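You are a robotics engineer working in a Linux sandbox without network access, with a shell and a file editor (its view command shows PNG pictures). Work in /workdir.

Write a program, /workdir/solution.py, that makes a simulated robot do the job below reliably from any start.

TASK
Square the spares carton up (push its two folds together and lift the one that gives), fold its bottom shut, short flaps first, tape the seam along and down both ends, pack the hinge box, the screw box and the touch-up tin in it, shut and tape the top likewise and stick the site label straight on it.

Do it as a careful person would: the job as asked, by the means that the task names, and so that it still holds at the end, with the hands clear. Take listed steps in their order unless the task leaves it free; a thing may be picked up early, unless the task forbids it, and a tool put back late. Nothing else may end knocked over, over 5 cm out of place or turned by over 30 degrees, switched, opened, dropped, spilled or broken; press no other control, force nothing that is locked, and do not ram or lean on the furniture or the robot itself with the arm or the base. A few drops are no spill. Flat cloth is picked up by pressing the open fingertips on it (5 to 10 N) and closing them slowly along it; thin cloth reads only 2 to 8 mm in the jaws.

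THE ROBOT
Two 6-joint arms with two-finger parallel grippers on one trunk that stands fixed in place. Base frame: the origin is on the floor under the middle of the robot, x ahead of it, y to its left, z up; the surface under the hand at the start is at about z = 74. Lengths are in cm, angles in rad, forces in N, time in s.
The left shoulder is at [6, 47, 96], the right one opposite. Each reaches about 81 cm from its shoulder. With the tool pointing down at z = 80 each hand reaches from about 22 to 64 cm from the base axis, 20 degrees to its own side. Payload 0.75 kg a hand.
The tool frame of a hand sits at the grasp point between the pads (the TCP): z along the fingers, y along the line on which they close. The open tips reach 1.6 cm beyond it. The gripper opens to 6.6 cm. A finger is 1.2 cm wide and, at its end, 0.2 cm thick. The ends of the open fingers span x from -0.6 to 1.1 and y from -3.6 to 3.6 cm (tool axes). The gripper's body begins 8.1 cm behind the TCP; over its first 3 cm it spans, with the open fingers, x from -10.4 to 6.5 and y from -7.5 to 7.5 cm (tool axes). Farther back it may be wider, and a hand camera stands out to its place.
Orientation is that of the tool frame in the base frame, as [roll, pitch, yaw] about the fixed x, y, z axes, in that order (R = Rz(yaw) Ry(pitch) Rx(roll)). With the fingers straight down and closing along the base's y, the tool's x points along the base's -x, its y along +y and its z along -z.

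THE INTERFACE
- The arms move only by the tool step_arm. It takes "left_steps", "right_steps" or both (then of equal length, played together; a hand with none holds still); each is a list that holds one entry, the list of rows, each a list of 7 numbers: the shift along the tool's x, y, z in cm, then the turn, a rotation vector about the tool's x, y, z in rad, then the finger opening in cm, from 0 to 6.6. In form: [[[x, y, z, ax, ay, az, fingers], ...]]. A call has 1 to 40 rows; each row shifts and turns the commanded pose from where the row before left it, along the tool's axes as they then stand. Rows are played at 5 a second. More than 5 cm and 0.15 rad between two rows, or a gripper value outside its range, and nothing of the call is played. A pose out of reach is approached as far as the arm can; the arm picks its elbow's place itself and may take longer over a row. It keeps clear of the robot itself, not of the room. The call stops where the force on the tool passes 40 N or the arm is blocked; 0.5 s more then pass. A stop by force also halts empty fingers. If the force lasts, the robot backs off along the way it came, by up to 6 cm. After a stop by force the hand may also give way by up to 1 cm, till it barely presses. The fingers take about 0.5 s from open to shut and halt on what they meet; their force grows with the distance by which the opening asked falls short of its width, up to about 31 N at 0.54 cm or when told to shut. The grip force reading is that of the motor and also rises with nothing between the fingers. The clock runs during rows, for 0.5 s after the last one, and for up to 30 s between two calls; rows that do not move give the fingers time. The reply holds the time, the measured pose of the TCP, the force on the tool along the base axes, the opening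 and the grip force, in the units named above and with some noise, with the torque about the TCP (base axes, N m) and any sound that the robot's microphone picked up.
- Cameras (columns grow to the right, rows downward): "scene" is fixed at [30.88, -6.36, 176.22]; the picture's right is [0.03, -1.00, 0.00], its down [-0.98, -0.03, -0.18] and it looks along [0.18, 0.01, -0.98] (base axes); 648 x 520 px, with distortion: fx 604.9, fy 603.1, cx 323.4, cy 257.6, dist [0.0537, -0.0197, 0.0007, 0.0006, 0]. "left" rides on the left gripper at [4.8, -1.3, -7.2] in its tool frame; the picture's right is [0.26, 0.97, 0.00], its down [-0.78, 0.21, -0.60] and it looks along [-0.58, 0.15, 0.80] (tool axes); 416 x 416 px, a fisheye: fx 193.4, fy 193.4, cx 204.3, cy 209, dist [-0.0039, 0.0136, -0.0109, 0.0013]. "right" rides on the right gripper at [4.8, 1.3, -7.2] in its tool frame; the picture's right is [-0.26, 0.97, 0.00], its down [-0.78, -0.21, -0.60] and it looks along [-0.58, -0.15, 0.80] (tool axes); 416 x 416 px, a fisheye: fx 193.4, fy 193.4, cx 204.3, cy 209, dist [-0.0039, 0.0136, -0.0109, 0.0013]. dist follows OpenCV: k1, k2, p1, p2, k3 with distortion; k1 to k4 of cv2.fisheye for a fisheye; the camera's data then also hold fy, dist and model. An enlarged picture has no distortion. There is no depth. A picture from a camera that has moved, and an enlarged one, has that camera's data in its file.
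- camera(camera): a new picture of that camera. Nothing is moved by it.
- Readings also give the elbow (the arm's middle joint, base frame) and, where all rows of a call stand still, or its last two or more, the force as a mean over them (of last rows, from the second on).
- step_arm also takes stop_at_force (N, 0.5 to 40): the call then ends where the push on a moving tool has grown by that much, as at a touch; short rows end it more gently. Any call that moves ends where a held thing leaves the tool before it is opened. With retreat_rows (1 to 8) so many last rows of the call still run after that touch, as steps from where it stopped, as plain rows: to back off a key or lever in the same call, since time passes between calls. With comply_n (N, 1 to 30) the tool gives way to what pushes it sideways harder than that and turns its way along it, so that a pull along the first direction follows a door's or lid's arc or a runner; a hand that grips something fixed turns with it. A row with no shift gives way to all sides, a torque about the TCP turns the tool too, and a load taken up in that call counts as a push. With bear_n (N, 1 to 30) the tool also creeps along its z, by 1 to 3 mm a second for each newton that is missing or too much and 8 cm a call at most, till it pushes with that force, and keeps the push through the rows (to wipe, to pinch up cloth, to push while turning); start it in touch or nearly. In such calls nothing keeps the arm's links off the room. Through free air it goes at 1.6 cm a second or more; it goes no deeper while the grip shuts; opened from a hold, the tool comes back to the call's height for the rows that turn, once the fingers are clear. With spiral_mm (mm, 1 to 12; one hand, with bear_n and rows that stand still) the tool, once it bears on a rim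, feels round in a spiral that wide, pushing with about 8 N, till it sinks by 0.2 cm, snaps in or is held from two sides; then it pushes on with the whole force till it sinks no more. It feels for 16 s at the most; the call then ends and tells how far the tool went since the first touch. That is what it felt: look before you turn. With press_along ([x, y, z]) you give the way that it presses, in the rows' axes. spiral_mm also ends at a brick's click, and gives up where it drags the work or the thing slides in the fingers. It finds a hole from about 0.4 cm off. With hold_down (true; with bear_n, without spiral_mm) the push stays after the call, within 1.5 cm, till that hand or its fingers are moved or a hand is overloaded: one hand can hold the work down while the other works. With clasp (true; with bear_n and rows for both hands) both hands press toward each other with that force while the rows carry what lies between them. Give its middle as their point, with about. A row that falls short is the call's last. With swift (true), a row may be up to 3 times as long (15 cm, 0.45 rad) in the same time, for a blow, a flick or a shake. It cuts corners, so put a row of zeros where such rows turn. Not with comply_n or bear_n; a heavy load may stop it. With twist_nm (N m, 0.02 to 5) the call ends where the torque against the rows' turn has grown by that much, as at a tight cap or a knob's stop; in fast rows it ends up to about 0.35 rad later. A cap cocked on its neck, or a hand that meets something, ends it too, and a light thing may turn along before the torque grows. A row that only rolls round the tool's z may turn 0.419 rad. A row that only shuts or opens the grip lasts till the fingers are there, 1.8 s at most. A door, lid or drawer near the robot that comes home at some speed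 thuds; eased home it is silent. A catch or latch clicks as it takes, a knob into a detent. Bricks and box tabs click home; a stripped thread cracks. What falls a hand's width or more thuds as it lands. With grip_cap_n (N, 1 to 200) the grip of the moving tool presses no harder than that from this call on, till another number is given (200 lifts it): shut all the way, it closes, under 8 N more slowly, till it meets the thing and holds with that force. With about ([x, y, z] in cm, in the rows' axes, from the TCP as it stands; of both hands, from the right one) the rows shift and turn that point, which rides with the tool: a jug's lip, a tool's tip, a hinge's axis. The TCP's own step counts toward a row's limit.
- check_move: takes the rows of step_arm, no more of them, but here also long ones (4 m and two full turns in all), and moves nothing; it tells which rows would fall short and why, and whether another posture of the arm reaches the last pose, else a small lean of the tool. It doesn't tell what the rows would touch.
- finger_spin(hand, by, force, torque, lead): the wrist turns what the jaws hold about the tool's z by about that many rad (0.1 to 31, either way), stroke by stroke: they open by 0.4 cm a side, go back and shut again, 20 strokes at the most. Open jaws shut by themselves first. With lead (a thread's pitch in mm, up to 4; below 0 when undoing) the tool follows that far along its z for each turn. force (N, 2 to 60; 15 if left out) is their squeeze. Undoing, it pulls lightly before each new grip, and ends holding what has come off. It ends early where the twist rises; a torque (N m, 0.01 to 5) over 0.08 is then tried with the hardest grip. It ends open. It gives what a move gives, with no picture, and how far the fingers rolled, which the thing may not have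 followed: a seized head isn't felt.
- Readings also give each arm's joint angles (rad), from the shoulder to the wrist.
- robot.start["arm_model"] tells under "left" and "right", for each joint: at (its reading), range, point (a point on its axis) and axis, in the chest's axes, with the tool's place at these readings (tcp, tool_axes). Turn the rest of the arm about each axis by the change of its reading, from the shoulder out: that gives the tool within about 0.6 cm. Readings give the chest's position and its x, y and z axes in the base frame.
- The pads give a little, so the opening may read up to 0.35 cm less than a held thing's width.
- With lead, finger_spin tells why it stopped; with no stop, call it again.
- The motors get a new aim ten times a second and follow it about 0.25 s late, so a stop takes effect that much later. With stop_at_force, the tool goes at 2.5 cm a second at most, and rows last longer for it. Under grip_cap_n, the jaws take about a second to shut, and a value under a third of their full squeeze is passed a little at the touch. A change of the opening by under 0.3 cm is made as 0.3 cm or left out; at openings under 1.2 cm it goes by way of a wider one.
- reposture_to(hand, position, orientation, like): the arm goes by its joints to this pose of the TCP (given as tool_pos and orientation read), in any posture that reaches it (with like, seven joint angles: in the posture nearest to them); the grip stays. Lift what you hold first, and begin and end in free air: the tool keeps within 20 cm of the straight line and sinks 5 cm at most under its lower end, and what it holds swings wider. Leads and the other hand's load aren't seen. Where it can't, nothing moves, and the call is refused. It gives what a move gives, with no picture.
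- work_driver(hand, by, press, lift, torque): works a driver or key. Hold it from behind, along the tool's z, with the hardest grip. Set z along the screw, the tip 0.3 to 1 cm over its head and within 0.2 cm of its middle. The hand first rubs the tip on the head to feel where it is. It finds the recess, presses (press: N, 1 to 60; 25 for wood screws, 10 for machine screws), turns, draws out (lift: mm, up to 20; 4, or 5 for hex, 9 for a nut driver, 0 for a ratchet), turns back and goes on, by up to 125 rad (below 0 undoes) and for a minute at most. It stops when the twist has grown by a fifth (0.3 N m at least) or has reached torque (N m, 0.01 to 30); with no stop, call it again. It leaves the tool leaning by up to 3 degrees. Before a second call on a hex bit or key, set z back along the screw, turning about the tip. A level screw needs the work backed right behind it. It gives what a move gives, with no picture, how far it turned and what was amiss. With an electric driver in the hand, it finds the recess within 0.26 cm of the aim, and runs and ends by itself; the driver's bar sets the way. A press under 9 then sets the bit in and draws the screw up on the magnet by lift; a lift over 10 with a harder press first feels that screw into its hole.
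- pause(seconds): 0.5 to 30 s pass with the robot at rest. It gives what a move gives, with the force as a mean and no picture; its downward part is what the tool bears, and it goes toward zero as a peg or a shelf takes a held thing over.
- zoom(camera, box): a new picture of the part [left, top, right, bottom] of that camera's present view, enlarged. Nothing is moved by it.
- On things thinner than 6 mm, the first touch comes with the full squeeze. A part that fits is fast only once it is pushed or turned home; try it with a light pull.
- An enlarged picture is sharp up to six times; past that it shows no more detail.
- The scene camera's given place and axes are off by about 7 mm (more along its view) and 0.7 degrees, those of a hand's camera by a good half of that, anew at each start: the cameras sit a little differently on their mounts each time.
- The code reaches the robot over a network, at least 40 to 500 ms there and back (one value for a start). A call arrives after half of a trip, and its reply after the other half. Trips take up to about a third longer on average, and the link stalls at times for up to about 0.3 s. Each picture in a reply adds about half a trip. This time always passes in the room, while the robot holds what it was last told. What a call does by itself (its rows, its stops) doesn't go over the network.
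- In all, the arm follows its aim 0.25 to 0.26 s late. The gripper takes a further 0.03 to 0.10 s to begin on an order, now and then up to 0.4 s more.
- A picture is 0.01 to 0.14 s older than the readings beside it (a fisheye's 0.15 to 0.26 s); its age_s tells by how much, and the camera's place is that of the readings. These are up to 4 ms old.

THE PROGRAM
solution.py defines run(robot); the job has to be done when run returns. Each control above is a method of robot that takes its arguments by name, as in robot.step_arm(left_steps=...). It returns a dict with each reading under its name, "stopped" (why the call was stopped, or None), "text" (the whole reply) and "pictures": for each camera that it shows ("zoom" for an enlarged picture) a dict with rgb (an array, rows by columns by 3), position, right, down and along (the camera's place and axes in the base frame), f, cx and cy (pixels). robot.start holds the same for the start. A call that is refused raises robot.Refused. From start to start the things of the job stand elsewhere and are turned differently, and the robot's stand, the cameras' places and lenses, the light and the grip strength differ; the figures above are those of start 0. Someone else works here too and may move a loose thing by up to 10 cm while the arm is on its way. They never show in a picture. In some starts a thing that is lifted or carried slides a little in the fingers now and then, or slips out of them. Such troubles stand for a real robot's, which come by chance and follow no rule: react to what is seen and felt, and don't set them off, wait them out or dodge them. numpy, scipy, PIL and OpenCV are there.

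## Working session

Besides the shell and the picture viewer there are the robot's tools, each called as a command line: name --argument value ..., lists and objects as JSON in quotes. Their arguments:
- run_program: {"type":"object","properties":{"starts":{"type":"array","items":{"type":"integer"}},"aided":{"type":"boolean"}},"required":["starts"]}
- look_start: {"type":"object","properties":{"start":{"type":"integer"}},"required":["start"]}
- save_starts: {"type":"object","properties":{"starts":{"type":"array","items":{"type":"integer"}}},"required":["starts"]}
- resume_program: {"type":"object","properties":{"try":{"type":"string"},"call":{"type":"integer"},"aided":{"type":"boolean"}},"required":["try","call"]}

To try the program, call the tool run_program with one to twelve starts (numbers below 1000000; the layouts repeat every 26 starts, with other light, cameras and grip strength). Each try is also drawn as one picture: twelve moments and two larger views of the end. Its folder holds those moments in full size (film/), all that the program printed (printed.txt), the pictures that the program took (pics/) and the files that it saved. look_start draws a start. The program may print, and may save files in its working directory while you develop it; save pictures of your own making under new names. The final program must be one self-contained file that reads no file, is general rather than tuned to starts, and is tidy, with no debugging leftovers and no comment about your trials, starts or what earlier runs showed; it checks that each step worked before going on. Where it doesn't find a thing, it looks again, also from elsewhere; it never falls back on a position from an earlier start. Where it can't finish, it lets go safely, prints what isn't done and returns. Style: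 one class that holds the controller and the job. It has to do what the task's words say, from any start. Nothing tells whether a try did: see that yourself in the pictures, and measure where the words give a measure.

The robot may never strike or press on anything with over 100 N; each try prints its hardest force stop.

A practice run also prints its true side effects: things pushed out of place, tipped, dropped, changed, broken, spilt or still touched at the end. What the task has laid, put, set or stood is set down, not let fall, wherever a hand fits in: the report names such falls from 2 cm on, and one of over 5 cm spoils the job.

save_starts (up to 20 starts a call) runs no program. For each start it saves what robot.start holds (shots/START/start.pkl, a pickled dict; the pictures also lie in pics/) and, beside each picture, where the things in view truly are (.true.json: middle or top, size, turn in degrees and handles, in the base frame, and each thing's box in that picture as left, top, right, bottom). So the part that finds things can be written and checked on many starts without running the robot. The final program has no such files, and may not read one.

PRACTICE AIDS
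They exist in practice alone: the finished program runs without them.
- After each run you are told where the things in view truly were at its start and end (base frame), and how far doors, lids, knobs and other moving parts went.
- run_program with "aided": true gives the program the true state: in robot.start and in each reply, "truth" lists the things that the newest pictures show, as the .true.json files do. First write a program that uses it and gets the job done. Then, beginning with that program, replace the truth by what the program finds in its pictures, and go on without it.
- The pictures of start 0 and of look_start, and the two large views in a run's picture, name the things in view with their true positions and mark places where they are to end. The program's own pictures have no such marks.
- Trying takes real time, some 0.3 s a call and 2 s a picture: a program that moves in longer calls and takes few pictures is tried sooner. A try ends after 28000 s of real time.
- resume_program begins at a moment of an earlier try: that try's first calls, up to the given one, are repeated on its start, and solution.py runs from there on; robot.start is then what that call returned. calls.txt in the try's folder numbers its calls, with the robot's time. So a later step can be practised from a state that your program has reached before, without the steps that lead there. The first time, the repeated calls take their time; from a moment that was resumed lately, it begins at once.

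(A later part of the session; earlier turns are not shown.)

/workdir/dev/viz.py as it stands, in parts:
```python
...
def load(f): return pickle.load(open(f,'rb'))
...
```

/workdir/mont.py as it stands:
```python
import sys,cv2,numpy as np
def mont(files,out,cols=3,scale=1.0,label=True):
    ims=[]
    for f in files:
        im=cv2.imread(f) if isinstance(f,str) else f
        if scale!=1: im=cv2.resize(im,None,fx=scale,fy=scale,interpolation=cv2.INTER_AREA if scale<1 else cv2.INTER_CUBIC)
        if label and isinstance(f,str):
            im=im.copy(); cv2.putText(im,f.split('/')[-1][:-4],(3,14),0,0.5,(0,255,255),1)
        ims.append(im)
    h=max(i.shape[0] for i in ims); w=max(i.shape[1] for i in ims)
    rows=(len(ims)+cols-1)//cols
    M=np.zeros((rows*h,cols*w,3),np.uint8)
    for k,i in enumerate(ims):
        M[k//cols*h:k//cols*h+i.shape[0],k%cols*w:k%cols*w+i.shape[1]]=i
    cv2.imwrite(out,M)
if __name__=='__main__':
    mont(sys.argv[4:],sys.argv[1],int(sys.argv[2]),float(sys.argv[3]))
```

View /tmp/a.png

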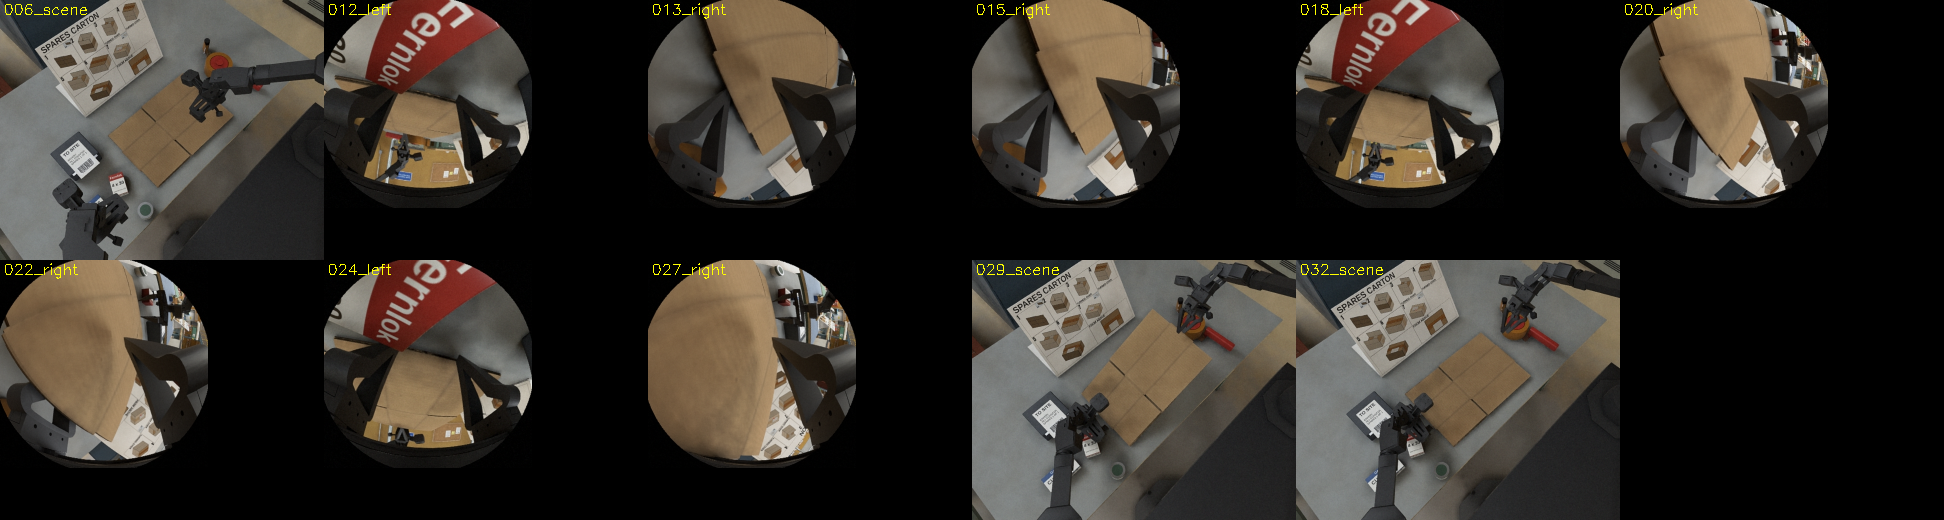

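```bash
cd /workdir; ls; ls dev; ls runs
```

```text
dev
last.sh
mont.py
pics
runs
shots
solution.py
start0
base.py
calib.py
calib2.py
dev.py
e1.py
e2.py
e3.py
e4.py
e5.py
kin.py
mk.py
viz.py
003_start1
003_start11
003_start6
003_start8
004_start1
005_start3
006_start3
007_start0
007_start26
008_start1
008_start10
009_start26
```

```bash
cd /workdir/dev; cat kin.py base.py dev.py e5.py
```

```text
import math
import numpy as np
from scipy.spatial.transform import Rotation as Rot

SIDE = {'left': 1.0, 'right': -1.0}
UPPER, FORE, HAND, CRANK = 30.59, 30.0, 20.0, 0.1974
LIMITS = np.array([[-3.05, 3.05], [-1.815, 1.2217], [0.035, 3.106], [-3.054, 3.054], [-1.8326, 2.199], [-3.054, 3.054]])
X, Y, Z = np.eye(3)


def unit(v):
    v = np.asarray(v, float)
    return v / np.linalg.norm(v)


def rot(axis, angle):
    return Rot.from_rotvec(unit(axis) * angle).as_matrix()


def rotvec(R):
    return Rot.from_matrix(R).as_rotvec()


def pose(p, R=None):
    T = np.eye(4)
    T[:3, 3] = p
    if R is not None:
        T[:3, :3] = R
    return T


def inv(T):
    return pose(-T[:3, :3].T @ T[:3, 3], T[:3, :3].T)


def app(T, P):
    return np.asarray(P, float) @ T[:3, :3].T + T[:3, 3]


def frame_zy(z, y):
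    z = unit(z)
    x = unit(np.cross(y, z))
    return np.column_stack([x, np.cross(z, x), z])


def frame_zx(z, x):
    z = unit(z)
    y = unit(np.cross(z, x))
    return np.column_stack([np.cross(y, z), y, z])


def Rz(a):
    c, s = math.cos(a), math.sin(a)
    return np.array([[c, -s, 0], [s, c, 0], [0, 0, 1.0]])


def Ry(a):
    c, s = math.cos(a), math.sin(a)
    return np.array([[c, 0, s], [0, 1.0, 0], [-s, 0, c]])


def Rx(a):
    c, s = math.cos(a), math.sin(a)
    return np.array([[1.0, 0, 0], [0, c, -s], [0, s, c]])


def shoulder(hand):
    return np.array([6.0, 47.0 * SIDE[hand], 96.0])


def fk(hand, q, links=False):
    m = -SIDE[hand]
    R = Rz(m * q[0])
    elbow = shoulder(hand) + R @ Ry(q[1] + CRANK) @ Z * UPPER
    R = R @ Ry(q[1] + q[2])
    wrist = elbow + R[:, 2] * FORE
    R = R @ Rz(m * q[3]) @ Ry(q[4]) @ Rz(m * q[5])
    T = pose(wrist + R[:, 2] * HAND, R)
    return (T, elbow, wrist) if links else T


def ik(hand, T):
    """Both wrist postures (elbow up) for a tool pose, and how far the wrist is inside the arm's reach."""
    m = -SIDE[hand]
    w = T[:3, 3] - T[:3, 2] * HAND - shoulder(hand)
    d = float(np.linalg.norm(w))
    spare = UPPER + FORE - d
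    d = min(d, UPPER + FORE - 1e-6)
    head = math.atan2(w[1], w[0])
    lean = math.atan2(math.hypot(w[0], w[1]), w[2])
    a = math.acos(max(-1, min(1, (UPPER ** 2 + d * d - FORE ** 2) / (2 * UPPER * d))))
    b = math.acos(max(-1, min(1, (FORE ** 2 + d * d - UPPER ** 2) / (2 * FORE * d))))
    q1 = lean - a - CRANK
    W = (Rz(head) @ Ry(lean + b)).T @ T[:3, :3]
    bend = math.acos(max(-1, min(1, W[2, 2])))
    out = []
    for s in (1, -1):
        out.append(np.array([m * head, q1, lean + b - q1, m * math.atan2(s * W[1, 2], s * W[0, 2]), s * bend,
                             m * math.atan2(s * W[2, 1], -s * W[2, 0])]))
    return out, spare
import cv2
HANDS = ('left', 'right')
rad = math.radians
LAG_UP = np.array([3, 8, 7, 5, 5, 6]) / 1000
LAG_DOWN = np.array([3, 6, 10, 5, 5, 6]) / 1000


class Failed(Exception):
    pass


def blend(A, B, t):
    R = A[:3, :3] @ Rot.from_rotvec(rotvec(A[:3, :3].T @ B[:3, :3]) * t).as_matrix()
    return pose(A[:3, 3] + t * (B[:3, 3] - A[:3, 3]), R)


def apart(A, B):
    return float(np.linalg.norm(B[:3, 3] - A[:3, 3])), float(np.linalg.norm(rotvec(A[:3, :3].T @ B[:3, :3])))


def shifted(T, d):
    return pose(T[:3, 3] + d, T[:3, :3])


def tip_pose(tip, R, off=(0, 0, 1.6)):
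    return pose(np.asarray(tip, float) - R @ np.array(off, float), R)


def nearest_joints(hand, T, near):
    options, spare = ik(hand, T)
    for q in options:
        q[[3, 5]] += 2 * math.pi * np.round((near - q)[[3, 5]] / (2 * math.pi))
    return min(options, key=lambda q: np.abs(q - near).sum()), spare


class Base:
    def __init__(self, robot):
        self.robot = robot
        self.now = robot.start
        self.dq = {h: np.zeros(6) for h in HANDS}
        self.jaw = {h: 6.6 for h in HANDS}
        self.lag = {h: np.zeros(6) for h in HANDS}
        self.sent, self.q = {}, {}

    def begin(self):
        for h in HANDS:
            self.sent[h] = pose(self.read(h)[:3, 3], frame_zy(-Z, Y))
            self.q[h] = self.joints(h)

    def call(self, name, **k):
        r = getattr(self.robot, name)(**k)
        if 'left_tool_pos' in r:
            self.now = r
        return r

    def read(self, h):
        return pose(self.now[h + '_tool_pos'], Rot.from_euler('xyz', self.now[h + '_orientation']).as_matrix())

    def motors(self, h):
        rough = np.delete(self.now[h + '_joint angles'], 2)
        return nearest_joints(h, self.read(h), rough)[0] if abs(rough[4]) > 0.1 and rough[2] > 0.3 else rough

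    def joints(self, h):
        return self.motors(h) + self.dq[h]

    def tool(self, h):
        return fk(h, self.joints(h))

    def aim(self, h):
        return fk(h, self.q[h])

    def force(self, h):
        return np.array(self.now[h + '_force'])

    def allowed(self, h, q, margin=0.03):
        m = q - self.dq[h]
        return bool(np.all(m > LIMITS[:, 0] + margin) and np.all(m < LIMITS[:, 1] - margin))

    def solve(self, h, T, near):
        q, spare = nearest_joints(h, T, near)
        if spare < 0.3 or not self.allowed(h, q):
            raise Failed(f'the {h} hand cannot reach {T[:3, 3].round(1)} (joints {q.round(2)}, spare {spare:.1f})')
        return q

    def plan(self, keys, speed, turn):
        """Joint paths through key poses (straight lines) or key joint sets, one entry a row, for both hands in step."""
        paths = {h: [self.q[h]] for h in keys}
        for i in range(max(len(k) for k in keys.values())):
            goals = {h: k[min(i, len(k) - 1)] for h, k in keys.items()}
            n = 1
            while True:
                part, worst = {}, 0.0
                for h, goal in goals.items():
                    q0 = paths[h][-1]
                    qs, A = [q0], fk(h, q0)
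                    for j in range(1, n + 1):
                        qs.append(q0 + (goal - q0) * j / n if goal.ndim == 1 else self.solve(h, blend(A, goal, j / n), qs[-1]))
                    part[h] = qs[1:]
                    for a, b in zip(qs, qs[1:]):
                        d, r = apart(fk(h, a), fk(h, b))
                        worst = max(worst, d / min(speed / 5, 3.8), r / min(turn / 5, 0.115), np.abs(b - a).max() / 0.2)
                if worst <= 1.001:
                    break
                if n > 300:
                    raise Failed('a path runs through a singular posture')
                n = max(n + 1, math.ceil(n * worst))
            for h in keys:
                paths[h] += part[h]
        return paths

    def order(self, h, q, step):
        """The pose to ask for so that the arm comes to rest at the true joint angles q."""
        self.lag[h] = np.clip(self.lag[h] + step / 0.003, -1, 1)
        down = LAG_DOWN.copy()
        down[1] += 0.028 * max(0.0, math.sin(q[1] + CRANK + 0.1))
        return fk(h, q - self.dq[h] + self.lag[h] * np.where(self.lag[h] > 0, LAG_UP, down))

    def move(self, left=None, right=None, speed=18.0, turn=0.6, jaws=None, wait=0, **opts):
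        keys = {h: ([k] if isinstance(k, np.ndarray) else list(k)) for h, k in zip(HANDS, (left, right)) if k is not None}
        for h in jaws or {}:
            keys.setdefault(h, [self.q[h]])
        paths = self.plan(keys, speed, turn)
        self.jaw.update(jaws or {})
        for p in paths.values():
            p += [p[-1]] * wait
        total = len(next(iter(paths.values()))) - 1
        for first in range(0, total, 40):
            last = min(total, first + 40)
            args, orders = {}, {}
            for h, p in paths.items():
                orders[h] = [self.sent[h]] + [self.order(h, p[i + 1], p[i + 1] - p[i]) for i in range(first, last)]
                rows = []
                for i in range(1, len(orders[h])):
                    d, r = apart(orders[h][i - 1], orders[h][i])
                    orders[h][i] = blend(orders[h][i - 1], orders[h][i], 1 / max(1, d / 4.95, r / 0.149))
                    D = inv(orders[h][i - 1]) @ orders[h][i]
                    rows.append([*map(float, D[:3, 3]), *map(float, rotvec(D[:3, :3])), float(self.jaw[h])])
                args[h + '_steps'] = [rows]
            r = self.call('step_arm', **args, **opts)
            if r['stopped']:
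                self.resync(r['stopped'], orders)
                return r['stopped']
            for h, p in paths.items():
                self.sent[h], self.q[h] = orders[h][-1], p[last]
        return None

    def resync(self, why, orders):
        for h in HANDS:
            M = self.read(h)
            if 'now the measured one' in why:
                self.sent[h] = M
            elif h in orders:
                fine = [blend(A, B, t) for A, B in zip(orders[h], orders[h][1:]) for t in np.linspace(0, 1, 11)]
                self.sent[h] = min(fine, key=lambda T: np.dot(apart(T, M), (1, 3)))
            else:
                continue
            self.q[h] = self.joints(h)

    def goto(self, h, T, **k):
        return self.move(**{h: T}, **k)

    def posture(self, h, T, flip=False):
        options, spare = ik(h, T)
        q = options[int(flip)]
        if spare < 0.3 or not self.allowed(h, q):
            raise Failed(f'the {h} hand cannot take {T[:3, 3].round(1)} (joints {q.round(2)}, spare {spare:.1f})')
        return q

    def grip(self, h, width, wait=2, **k):
        return self.move(jaws={h: width}, wait=wait, **k)
import pickle, json, os, time
np.set_printoptions(precision=2, suppress=True, linewidth=200)


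def clean(pic):
    return {k: v for k, v in pic.items() if k != 'rgb'}


class Dev:
    def setup(self, state=None):
        self.calls = 0
        self.things = {}
        if state:
            self.__dict__.update(pickle.load(open(state, 'rb')))
        else:
            self.scene0 = clean(self.robot.start['pictures']['scene'])
            self.note(self.robot.start)
        return self

    def save(self, name):
        d = {k: v for k, v in self.__dict__.items() if k != 'robot'}
        d['now'] = {k: v for k, v in self.now.items() if k != 'pictures'}
        pickle.dump(d, open(name + '.pkl', 'wb'))
        self.log('saved', name, 'call', self.calls)

    def log(self, *a):
        with open('log.txt', 'a') as f:
            print(*a, file=f)

    def note(self, r):
        for t in r.get('truth', []):
            self.things[t['name'].replace('spares carton ', '')] = dict(t, call=self.calls)

    def call(self, name, **k):
        r = super().call(name, **k)
        self.calls += 1
        self.note(r)
        if name in ('camera', 'zoom'):
            for cam, p in r['pictures'].items():
                os.makedirs('dump', exist_ok=True)
                pickle.dump(dict(pic=p, cam=cam, src=k['camera'], now={a: v for a, v in self.now.items() if a != 'pictures'}, things=self.things, dq=self.dq),
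                            open(f'dump/{self.calls:04d}_{cam}.pkl', 'wb'))
        else:
            extra = [l for l in r['text'].split('\n') if not l.startswith(('left_', 'right_', 'time', 'chest', 'left joints', 'right joints', 'stops so far'))]
            if extra:
                self.log('  NOTE', self.calls, ' | '.join(extra)[:260])
        return r

    def pic(self, cam='scene'):
        return self.call('camera', camera=cam)['pictures'][cam]

    def zoom_at(self, P, size):
        p = self.scene0
        d = np.asarray(P, float) - p['position']
        z = d @ p['along']
        u, v = p['cx'] + p['f'] * (d @ p['right']) / z, p['cy'] + p['f'] * (d @ p['down']) / z
        r = size / 2 * p['f'] / z
        box = [max(0, u - r * 1.24), max(0, v - r), min(647, u + r * 1.24), min(519, v + r)]
        return self.call('zoom', camera='scene', box=[int(b) for b in box])['pictures']['zoom']

    def st(self, tag, hands='lr'):
        out = [f'[{self.calls}] {tag}']
        for h in HANDS:
            if h[0] in hands:
                M = self.tool(h)
                out.append(f"{h[0].upper()} p{M[:3, 3].round(1)} e{(M[:3, 3] - self.aim(h)[:3, 3]).round(1)} F{self.force(h).round(0)} w{self.now[h + '_gripper_width']}")
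        self.log(*out)

    def angles(self, extra=()):
        ab = lambda n: ''.join(w[0] for w in n.split())
        new = {n: t for n, t in self.things.items() if t['call'] == self.calls}
        s = ' '.join(f"{ab(n)}={t['now']:.0f}" for n, t in sorted(new.items(), key=lambda x: x[0].split()[::-1]) if 'now' in t)
        for n, t in new.items():
            if n in ('spares carton', 'inside') + tuple(extra) or 'tape' in n and 'gun' not in n:
                s += f" | {n} {t.get('centre', t.get('top'))} y{t.get('yaw')} t{t.get('tilt')}"
        self.log('     ', s)


class Exp(Dev, Base):
    pass


DQ26 = {'right': np.radians([-1.66, -.11, .08, 4.9, -.76, -.33]), 'left': np.radians([-.39, -.4, -.2, 1.42, 1.3, 2.61])}
DOWN = frame_zy(-Z, Y)
def run(robot):
    b=Exp(robot).setup(); b.dq=DQ26; b.begin()
    # drag
    b.move(left=pose([34,20,100],DOWN),right=tip_pose([50,-24,79],DOWN),jaws={'right':6.6}); b.st('above')
    b.goto('right',tip_pose([50,-24,75.4-0.4],DOWN),speed=4); b.st('press','r')
    b.goto('right',tip_pose([42,-27.5,75.4-0.4],DOWN),speed=6); b.st('drag','r')
    b.goto('right',tip_pose([42,-27.5,84],DOWN)); b.pic(); b.angles()
    t=b.things['inside']; th=rad(t['yaw']+90)
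    u,v=Rz(th)@X,Rz(th)@Y
    O=np.array(t['top'])+4.5*u; O[2]=74
    b.O,b.th=O,th
    P=lambda a,c,w:O+a*u+c*v+w*Z
    def RL(a): return frame_zx(-Z*math.cos(a)-v*math.sin(a), v)
    def RR(a): return frame_zy(-Z*math.cos(a)+v*math.sin(a), v)
    g=4.5
    def right(vv,w,a): return tip_pose(P(0,vv,w),RR(a),(0,-g/2,1.6))
    def left(vv,w,a): return tip_pose(P(0,vv,w),RL(a),(0.6,0,1.6))
    aL=rad(30)
    b.move(left=left(14,14,aL),right=right(-30.5,10,rad(30)),jaws={'right':g})
    b.move(left=left(13.7,2,aL),right=right(-30.5,2,rad(30))); b.st('above')
    b.move(left=left(13.7,-0.3,aL),right=right(-30.5,-0.1,rad(30)),speed=3); b.st('down')
    b.move(left=left(12.6,-0.3,aL),right=right(-28.6,-0.1,rad(30)),speed=3); b.st('push')
    b.pic('left'); b.pic('right'); b.angles()
    b.save('s1')
    for ph in (10,20,30,45,60,70):
        f=rad(ph); a=rad(min(45,30+ph*0.5))
        dep=min(g*math.sin(a)-0.7,17*math.sin(f)-0.6)
        F=np.array([-12-17*math.cos(f),0.3+17*math.sin(f)])
        T=right(F[0]+dep/math.tan(max(f,math.pi/2-a))+0.3,F[1]-dep,a)
        b.goto('right',T,speed=5); b.st(f'phi {ph}')
        b.pic('right' if ph%20 else 'left'); b.angles()
    b.save('s2')
    b.goto('right',shifted(b.aim('right'),-8*v+5*Z),speed=5); b.st('released'); b.pic(); b.angles()
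    b.call('pause',seconds=10); b.pic(); b.angles()
```

```bash
cd /workdir; cat dev/viz.py; cat dev/calib2.py; cat last.sh; cat runs/009_start26/log.txt; ls runs/009_start26 runs/009_start26/pics
```

```text
from kin import *
import cv2,pickle,glob,sys
sys.path.insert(0,'/workdir')
from mont import mont
np.set_printoptions(precision=2,suppress=True,linewidth=200)
def camT(p): return pose(p['position'],Rot.from_matrix(np.column_stack([p['right'],p['down'],p['along']])).as_matrix())
def project(p,P,T=None):
    d=app(inv(camT(p) if T is None else T),np.atleast_2d(P))
    f,fy=p['f'],p.get('fy',p['f'])
    if p.get('model')=='fisheye':
        r=np.hypot(d[:,0],d[:,1])+1e-9; th=np.arctan2(r,d[:,2]); k=p['dist']
        s=th*(1+k[0]*th**2+k[1]*th**4+k[2]*th**6+k[3]*th**8)/r
        x,y=d[:,0]*s,d[:,1]*s
    else:
        x,y=d[:,0]/d[:,2],d[:,1]/d[:,2]
        if 'dist' in p:
            k1,k2,p1,p2,k3=p['dist']; r2=x*x+y*y; s=1+k1*r2+k2*r2**2+k3*r2**3
            x,y=x*s+2*p1*x*y+p2*(r2+2*x*x),y*s+p1*(r2+2*y*y)+2*p2*x*y
    return np.column_stack([p['cx']+f*x,p['cy']+fy*y])
def meas(s,h): return pose(s[h+'_tool_pos'],Rot.from_euler('xyz',s[h+'_orientation']).as_matrix())
def load(f): return pickle.load(open(f,'rb'))
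def bgr(p): return np.ascontiguousarray(p['rgb'][...,::-1])
def rectify(p,T,xr,yr,res,Tc=None):
    xs=np.arange(xr[0],xr[1],1/res); ys=np.arange(yr[0],yr[1],1/res)
    gx,gy=np.meshgrid(xs,ys); P=app(T,np.stack([gx.ravel(),gy.ravel(),0*gx.ravel()],1))
    uv=project(p,P,Tc).astype(np.float32).reshape(*gx.shape,2)
    return cv2.remap(bgr(p),uv[...,0],uv[...,1],cv2.INTER_CUBIC)
def grid(im,xr,yr,res,step=2):
    ov=im.copy()
    for x in np.arange(math.ceil(xr[0]/step)*step,xr[1],step):
        u=int((x-xr[0])*res); cv2.line(ov,(u,0),(u,im.shape[0]),(0,255,0),1); cv2.putText(im,f'{x:g}',(u+1,10),0,0.35,(0,255,255),1)
    for y in np.arange(math.ceil(yr[0]/step)*step,yr[1],step):
        v=int((y-yr[0])*res); cv2.line(ov,(0,v),(im.shape[1],v),(0,255,0),1); cv2.putText(im,f'{y:g}',(0,v-1),0,0.35,(0,255,255),1)
    return cv2.addWeighted(im,0.8,ov,0.2,0)
from calib import *
def carton_feature(p):
    im=cv2.GaussianBlur(p['rgb'].astype(np.float32),(0,0),0.6)+3
    return im
def torque(h,q):
    T,e,w=fk(h,q,True); S=shoulder(h); m=-SIDE[h]
    R1=Rz(m*q[0]); R3=R1@Ry(q[1]+q[2]); R4=R3@Rz(m*q[3])
    ax=[Z*m,R1[:,1],R1[:,1],R3[:,2]*m,R4[:,1],T[:3,2]*m]; pt=[S,S,e,w,w,w]
    ms=[(0.8,S+0.7*(e-S),1),(0.6,e+0.55*(w-e),2),(0.7,app(T,[-1,0,-11]),5)]
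    return np.array([sum(np.cross(c-pt[j],-Z*9.81*mm)@ax[j] for mm,c,k in ms if k>=j) for j in range(6)])/100
def bundle(ds,O,flex=False,show=None):
    P=[];N=[]
    for a,b,n in outline():
        for t in np.linspace(0,1,int(np.linalg.norm(b-a)/0.7)): P.append(a+t*(b-a)); N.append(n)
    P0=np.array(P); P=app(O,P0); N=np.array(N)@O[:3,:3].T; D=np.cross(N,Z)
    h=ds[0]['cam']; V=[]
    for d in ds:
        M=meas(d['now'],h); q=np.delete(d['now'][h+'_joint angles'],2); q=min(ik(h,M)[0],key=lambda a:abs(a-q).sum())
        V.append((d['pic'],q,inv(M)@camT(d['pic']),carton_feature(d['pic']),torque(h,q)))
    def cam(v,x): return fk(h,v[1]+x[:6]+x[12:18]*v[4])@v[2]@pose(x[6:9],Rot.from_rotvec(x[9:12]).as_matrix())
    x=np.zeros(22); sd=np.r_[[0.05]*6,[0.3]*3,[0.006]*3,[0.02 if flex else 1e-6]*6,[0.1]*4]
    N0=N@O[:3,:3]; G=np.stack([abs(N0[:,0]),N0[:,1]>0.5,N0[:,1]<-0.5],1)
    def pts(x): return P+(G@x[18:21])[:,None]*N+x[21]*Z
    for R in (24,16,10,6,3,2,2):
        obs=[]
        for v in V:
            p=v[0]; T=cam(v,x); uv=project(p,pts(x),T); t=project(p,pts(x)+0.1*D,T)-uv; n=np.column_stack([t[:,1],-t[:,0]]); n/=np.linalg.norm(n,axis=1)[:,None]
            n*=np.sign(((project(p,pts(x)+0.1*N,T)-uv)*n).sum(1))[:,None]
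            im=v[3]; c=project(p,app(O,[[a,b,1] for a in (-9,0,9) for b in (-20,-12,0,6)]),T).astype(int).clip(0,415); c=im[c[:,1],c[:,0]]; c=np.median(c[c.sum(1)>250],0)
            ch=im/im.sum(2,keepdims=True); F=np.exp(-((ch-c/c.sum())**2).sum(2)/0.07**2)*np.minimum(1,im.sum(2)/c.sum()/0.85)
            s=np.arange(-R-3,R+3.01,0.25); Q=uv[:,None]+s[None,:,None]*n[:,None]
            f=map_coordinates(F,[Q[...,1],Q[...,0]],order=1); l=map_coordinates(im.mean(2),[Q[...,1],Q[...,0]],order=1)
            g=(f[:,8:-16]-f[:,16:-8])*(l[:,24:]>55)*(f[:,:-24]>0.6)
            k=g.argmax(1); ok=(g.max(1)>0.3)&(np.hypot(*(uv-[p['cx'],p['cy']]).T)<190)
            obs.append((ok,(uv+s[12:-12][k][:,None]*n)[ok],n[ok]))
        def res(x): return np.concatenate([((project(v[0],pts(x)[ok],cam(v,x))-q)*n).sum(1) for v,(ok,q,n) in zip(V,obs)])
        w=np.ones(len(res(x)))
        for it in range(3):
            r=least_squares(lambda x:np.r_[res(x)*w,x/sd*2],x,x_scale=sd,max_nfev=3); x=r.x
            w=1/np.sqrt(1+(res(x)/max(0.6,R/6))**2)
    e=res(x); print(h,'n',len(e),'med',np.median(abs(e)).round(3),'dq',np.degrees(x[:6]),'mount',x[6:9],np.degrees(x[9:12]),'flex',x[12:18]*1000,'shape',x[18:])
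    if show is not None:
        for v in V:
            im=bgr(v[0])
            for a in project(v[0],pts(x),cam(v,x)): im[int(round(np.clip(a[1],0,415))),int(round(np.clip(a[0],0,415)))]=(0,255,0)
            show.append(im)
    return x
if __name__=='__main__':
  show=[]
  for run,h in (('007_start26','right'),('007_start26','left'),('007_start0','left')):
    ds=[load(f) for f in sorted(glob.glob(f'../runs/{run}/dump/*{h}.pkl'))]
    bundle(ds,pose([50,-11.5,74]),False,show); bundle(ds,pose([50,-11.5,74]),True)
  mont(show[:24:3],'/tmp/a.png',4,1)
#!/bin/bash
# usage: last.sh [cols scale first count] : log of newest run + montage /tmp/a.png
d=$(ls -dt /workdir/runs/* | head -1); echo $d
cut -c1-200 $d/log.txt | tail -${5:-60}; grep -A12 Traceback $d/printed.txt
python3 /workdir/mont.py /tmp/a.png ${1:-4} ${2:-0.7} $(ls $d/pics/*.png | grep -v '/000_' | tail -n +${3:-1} | head -${4:-12})
[1] above L p[ 34.   20.  100.2] e[-0.   0.   0.2] F[ 5. -4.  1.] w6.6 R p[ 49.8 -24.2  80.6] e[-0.2 -0.2  0. ] F[-7. -3.  2.] w6.6
[2] press R p[ 49.9 -24.3  76.9] e[-0.1 -0.3  0.3] F[-1. -1.  8.] w6.58
[3] drag R p[ 42.  -27.5  77.2] e[ 0.  -0.   0.6] F[ 5.  2. -3.] w6.6
      bbf=0 fbf=0 lbf=0 btf=0 ftf=0 ltf=0 bw=178 lw=2 | spares carton [49.8, -11.7, 74.2] y-91.0 t0 | inside [45.4, -11.6, 82.8] y-91.0 tNone
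[7] above L p[49.9  2.5 77.1] e[-0.3  0.2 -0.5] F[ 0. -1.  2.] w6.6 R p[ 49.1 -41.   78.5] e[-0.2  0.   0. ] F[ 1. -0.  3.] w4.5
[8] down L p[50.2  2.3 76.2] e[ 0.1 -0.   0.8] F[-14.  12.  14.] w6.55 R p[ 49.  -40.5  76.9] e[-0.4  0.5  0.5] F[-7.  2.  9.] w4.42
[9] push L p[50.7  1.7 76.2] e[0.6 0.5 0.8] F[-10.  12.  13.] w6.5 R p[ 49.2 -39.3  76.8] e[-0.2 -0.1  0.4] F[ 1. -1.  4.] w4.5
      bbf=0 lbf=0 rbf=-0 btf=0 ltf=0 rtf=-0 bw=178 lw=2 rw=2 | spares carton [49.8, -11.7, 74.2] y-91.0 t0 | inside [45.4, -11.6, 82.8] y-91.0 tNone
saved s1 call 11
[12] phi 10 L p[50.9  1.7 76.1] e[0.8 0.5 0.8] F[-5.  7. 10.] w6.6 R p[ 49.2 -38.8  78.2] e[-0.2 -0.9  0.2] F[ 3. -3. -4.] w4.56
      bbf=0 lbf=0 rbf=-0 btf=0 ltf=0 rtf=-0 bw=178 lw=2 rw=2 | spares carton [49.9, -11.2, 74.5] y-91.0 t2 | inside [45.5, -10.9, 83.2] y-91.0 tNone
[14] phi 20 L p[50.9  1.8 76.1] e[0.8 0.6 0.8] F[-5.  7.  9.] w6.6 R p[ 49.3 -37.7  80.8] e[-0.1 -0.9  0.2] F[ 3. -2. -4.] w4.52
      bbf=0 lbf=0 rbf=-0 btf=0 ftf=0 ltf=0 rtf=-0 bw=178 lw=2 rw=2 | spares carton [49.9, -11.2, 75.6] y-91.0 t7 | inside [45.5, -10.0, 84.2] y-91.0 tNone
[16] phi 30 L p[50.8  1.6 76.2] e[0.7 0.4 0.8] F[-5.  6.  9.] w6.6 R p[ 49.3 -35.6  83.3] e[-0.2 -0.4  0.3] F[ 4. -3. -5.] w4.52
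      bbf=0 lbf=0 rbf=-0 btf=0 ftf=0 ltf=0 rtf=-0 bw=178 lw=2 rw=2 | spares carton [49.9, -11.2, 76.7] y-91.0 t12 | inside [45.5, -9.2, 85.2] y-91.0 tNone
[18] phi 45 L p[50.6  1.4 76.1] e[0.5 0.2 0.8] F[-6.  6.  8.] w6.6 R p[ 49.5 -32.7  86.9] e[-0.  -0.3  0.3] F[-0. -1. -5.] w4.51
      bbf=0 lbf=0 rbf=-0 btf=0 ftf=0 ltf=0 rtf=-0 bw=178 lw=2 rw=2 | spares carton [49.9, -11.0, 78.1] y-92.0 t19 | inside [45.5, -8.1, 86.3] y-92.0 tNone
[20] phi 60 L p[50.5  1.3 76.2] e[0.4 0.1 0.8] F[-5.  5. 10.] w6.6 R p[ 49.5 -30.2  89.5] e[-0.  -0.2  0.3] F[ 0. -0. -5.] w4.51
      bbf=0 lbf=0 rbf=-0 btf=0 ftf=0 ltf=0 rtf=-0 bw=178 lw=2 rw=2 | spares carton [49.9, -10.7, 79.2] y-92.0 t25 | inside [45.5, -7.0, 87.1] y-92.0 tNone
[22] phi 70 L p[50.5  1.3 76.2] e[0.4 0.1 0.8] F[-6.  6.  9.] w6.6 R p[ 49.8 -28.3  90.8] e[ 0.1 -0.5  0.3] F[ 1. -2. -2.] w4.52
      bbf=0 fbf=0 lbf=0 btf=0 ftf=0 ltf=0 bw=178 lw=2 | spares carton [49.9, -10.5, 79.8] y-92.0 t28 | inside [45.6, -6.2, 87.5] y-92.0 tNone
saved s2 call 23
[24] released L p[50.5  1.3 76.2] e[0.4 0.1 0.8] F[-5.  5.  9.] w6.6 R p[ 49.5 -35.9  95.8] e[-0.  -0.1  0.3] F[ 1. -0. -4.] w4.51
      bbf=0 fbf=0 lbf=0 btf=0 ftf=0 ltf=0 bw=178 lw=2 | spares carton [49.9, -11.0, 78.5] y-92.0 t21 | inside [45.5, -7.8, 86.6] y-92.0 tNone
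      bbf=0 fbf=0 lbf=0 btf=0 ftf=0 ltf=0 bw=178 lw=2 | spares carton [49.9, -12.1, 74.2] y-92.0 t0 | inside [45.4, -11.9, 82.8] y-92.0 tNone
runs/009_start26:
calls.txt
dump
film
film.png
log.txt
pics
printed.txt
s1.pkl
s2.pkl
solution.py

runs/009_start26/pics:
000_left.json
000_left.png
000_right.json
000_right.png
000_scene.json
000_scene.png
006_scene.json
006_scene.png
012_left.json
012_left.png
013_right.json
013_right.png
015_right.json
015_right.png
018_left.json
018_left.png
020_right.json
020_right.png
022_right.json
022_right.png
024_left.json
024_left.png
027_right.json
027_right.png
029_scene.json
029_scene.png
032_scene.json
032_scene.png
```

View /workdir/start0/pics/000_scene.png

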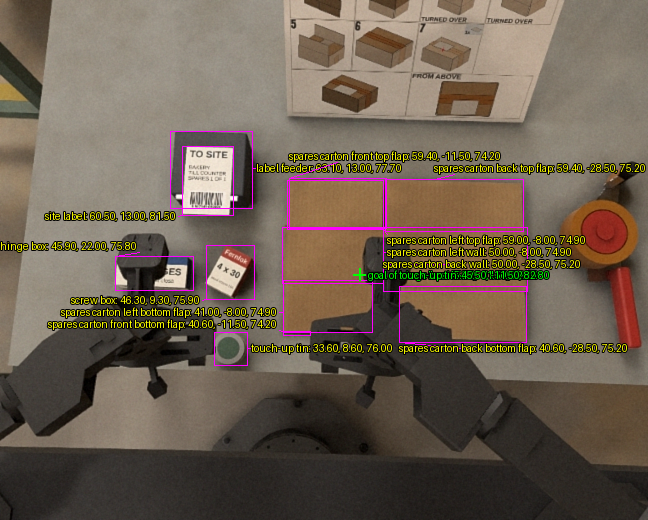

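```bash
cd /workdir; python3 - <<'E'
import json
t=json.load(open('shots/0/pics/000_scene.true.json'))
print(type(t), (t.keys() if isinstance(t,dict) else len(t)))
for x in (t if isinstance(t,list) else t['things']): print({k:v for k,v in x.items() if k not in('box',)})
E
```

```text
<class 'dict'> dict_keys(['time_s', 'things'])
{'name': 'hinge box', 'centre': [45.9, 22.0, 75.8], 'size': [11.5, 5.2, 3.6], 'yaw': -91.0, 'tilt': 0, 'foot_top_z': [74.0, 77.6]}
{'name': 'spares carton inside', 'top': [45.5, -11.5, 82.8], 'size': [22.8, 15.8], 'yaw': -90.0}
{'name': 'screw box', 'centre': [46.3, 9.3, 75.9], 'size': [4.8, 7.2, 3.8], 'yaw': -115.0, 'tilt': 0, 'foot_top_z': [74.0, 77.8]}
{'name': 'touch-up tin', 'centre': [33.6, 8.6, 76.0], 'size': [5.1, 5.1, 4.0], 'yaw': -113.0, 'tilt': 0, 'foot_top_z': [74.0, 78.0]}
{'name': 'site label', 'centre': [60.5, 13.0, 81.5], 'size': [7.6, 11.4, 0.0], 'yaw': -90.0, 'tilt': 0, 'foot_top_z': [81.4, 81.6]}
{'name': 'spares carton left bottom flap', 'centre': [41.0, -8.0, 74.9], 'handles': [[37.5, -10.7, 75.0]], 'moves': 'turns', 'axis': [0.0, -1.0, 0.03], 'pivot': [45.3, -8.0, 74.9], 'now': 0.0, 'shut_open': [90.0, 0.0]}
{'name': 'spares carton front bottom flap', 'centre': [40.6, -11.5, 74.2], 'handles': [[37.1, -7.6, 74.2]], 'moves': 'turns', 'axis': [0.0, 1.0, 0.0], 'pivot': [44.9, -11.5, 74.2], 'now': 0.0, 'shut_open': [90.0, 0.0]}
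{'name': 'spares carton back bottom flap', 'centre': [40.6, -28.5, 75.2], 'handles': [[37.1, -32.4, 75.2]], 'moves': 'turns', 'axis': [0.0, -1.0, 0.0], 'pivot': [44.9, -28.5, 75.2], 'now': 0.0, 'shut_open': [90.0, 0.0]}
{'name': 'spares carton left wall', 'centre': [50.0, -8.0, 74.9], 'moves': 'turns', 'axis': [-1.0, 0.0, 0.0], 'pivot': [50.0, -16.5, 75.0], 'now': 2.0, 'shut_open': [90.0, 0.0]}
{'name': 'spares carton back wall', 'centre': [50.0, -28.5, 75.2], 'moves': 'turns', 'axis': [-1.0, 0.0, 0.0], 'pivot': [50.0, -40.5, 75.0], 'now': 178.0, 'shut_open': [90.0, 0.0]}
{'name': 'label feeder', 'centre': [63.1, 13.0, 77.7], 'size': [12.0, 11.8, 7.5], 'yaw': -90.0, 'tilt': 0, 'foot_top_z': [74.0, 81.5]}
{'name': 'spares carton left top flap', 'centre': [59.0, -8.0, 74.9], 'handles': [[62.5, -8.0, 74.9]], 'moves': 'turns', 'axis': [0.0, 1.0, -0.03], 'pivot': [54.7, -8.0, 74.9], 'now': 0.0, 'shut_open': [90.0, 0.0]}
{'name': 'spares carton front top flap', 'centre': [59.4, -11.5, 74.2], 'handles': [[62.9, -11.5, 74.2]], 'moves': 'turns', 'axis': [0.0, -1.0, 0.0], 'pivot': [55.1, -11.5, 74.2], 'now': 0.0, 'shut_open': [90.0, 0.0]}
{'name': 'spares carton back top flap', 'centre': [59.4, -28.5, 75.2], 'handles': [[62.9, -28.5, 75.2]], 'moves': 'turns', 'axis': [0.0, 1.0, 0.0], 'pivot': [55.1, -28.5, 75.2], 'now': 0.0, 'shut_open': [90.0, 0.0]}
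```

```bash
cd /workdir; cat > dev/layouts.py <<'E'
import json,glob,math,numpy as np,cv2
def things(s):
    out={}
    for f in glob.glob(f'/workdir/shots/{s}/pics/*.true.json'):
        for t in json.load(open(f))['things']: out[t['name'].replace('spares carton ','')]=t
    return out
if __name__=='__main__':
  for s in range(26):
    T=things(s); r=f'{s:2d} '
    for n in T:
        pass
    i=T.get('inside'); 
    if i:
        th=math.radians(i['yaw']+90); r+=f"C({i['top'][0]+4.5*math.cos(th):.0f},{i['top'][1]+4.5*math.sin(th):.0f},{i['yaw']+90:.0f}) "
    for n,t in sorted(T.items()):
        if 'centre' in t and 'moves' not in t and n not in('site label','spares carton'):
            r+=f"{n.split()[0][:4]}({t['centre'][0]:.0f},{t['centre'][1]:.0f},{t['yaw']:.0f}) "
    print(r)
E
python3 dev/layouts.py; python3 mont.py /tmp/a.png 5 0.5 $(for i in 0 1 2 3 4 5 6 7 8 9 10 11 12 13 14; do echo shots/$i/pics/000_scene.png; done)
```

```text
 0 C(50,-12,0) hing(46,22,-91) labe(63,13,-90) scre(46,9,-115) touc(34,9,-113) 
 1 C(45,-2,0) hing(38,16,174) labe(58,23,-90) scre(29,33,3) touc(29,24,175) 
 2 C(36,-10,8) hing(44,36,156) labe(56,21,-96) scre(33,20,-94) touc(56,10,86) 
 3 C(42,-7,-12) hing(42,26,-65) labe(59,17,-104) scre(39,42,171) touc(30,20,22) 
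 4 C(44,-11,15) hing(45,18,-83) labe(61,15,-97) scre(32,14,-46) touc(33,23,87) 
 5 C(37,-19,2) hing(44,7,-87) labe(55,13,-87) scre(34,4,-132) touc(36,21,161) 
 6 C(39,-19,27) hing(47,8,71) labe(63,10,-90) red(42,-60,6) scre(38,5,178) touc(33,17,60) 
 7 C(48,-14,-9) hing(43,16,116) labe(58,13,-90) scre(30,7,-31) touc(32,24,-74) 
 8 C(45,-9,19) hing(47,30,-106) labe(56,15,-91) scre(32,16,173) touc(30,31,-164) 
 9 C(44,-4,-16) cart(75,-10,-90) hing(37,25,-12) labe(53,23,-90) scre(42,34,91) touc(32,34,-15) 
10 C(45,-12,0) hing(45,9,98) labe(58,13,-90) scre(38,25,-87) touc(29,16,-62) 
11 C(44,-16,-12) cart(70,-26,-92) hing(43,10,118) scre(32,5,148) touc(32,16,82) 
12 C(55,-20,-1) hing(45,0,-90) scre(47,12,-82) touc(57,18,-37) 
13 C(46,-10,14) hing(56,34,-68) labe(64,14,-84) scre(47,15,-63) touc(45,31,-94) 
14 C(43,-7,-1) hing(44,24,-46) labe(58,13,-90) scre(45,12,-92) touc(30,23,79) 
15 C(47,-8,5) hing(44,15,9) labe(64,16,-109) red(46,-48,31) scre(47,27,173) touc(30,13,10) 
16 C(33,-15,37) hing(42,28,26) labe(58,11,-58) red(40,-57,16) scre(29,4,88) touc(33,12,-63) 
17 C(44,-12,-4) hing(43,11,74) labe(62,12,-99) scre(32,8,-57) touc(46,26,-175) 
18 C(41,-12,36) hing(45,17,-96) labe(61,20,-95) scre(34,12,-124) touc(33,21,-146) 
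19 C(37,-19,-16) cart(77,-31,-83) hing(39,15,-115) labe(54,8,-82) red(43,-57,0) scre(39,1,-79) touc(29,2,103) 
20 C(50,-6,0) hing(48,18,-87) labe(63,18,-90) scre(34,12,170) touc(48,30,-25) 
21 C(45,-16,0) hing(43,3,21) labe(58,8,-90) red(46,-58,5) scre(30,-0,-119) touc(30,17,47) 
22 C(41,-4,4) hing(43,20,78) labe(56,27,-103) scre(31,22,-116) touc(36,38,120) 
23 C(52,-27,-36) cart(84,-25,-94) hing(43,7,93) labe(58,1,-95) scre(36,-8,-65) touc(32,5,14) 
24 C(46,-7,11) hing(52,27,124) labe(67,19,-90) scre(42,13,-167) touc(38,27,-78) 
25 C(52,-18,6) hing(47,5,-82) labe(60,16,-85) scre(38,17,88) touc(39,9,6) 
```

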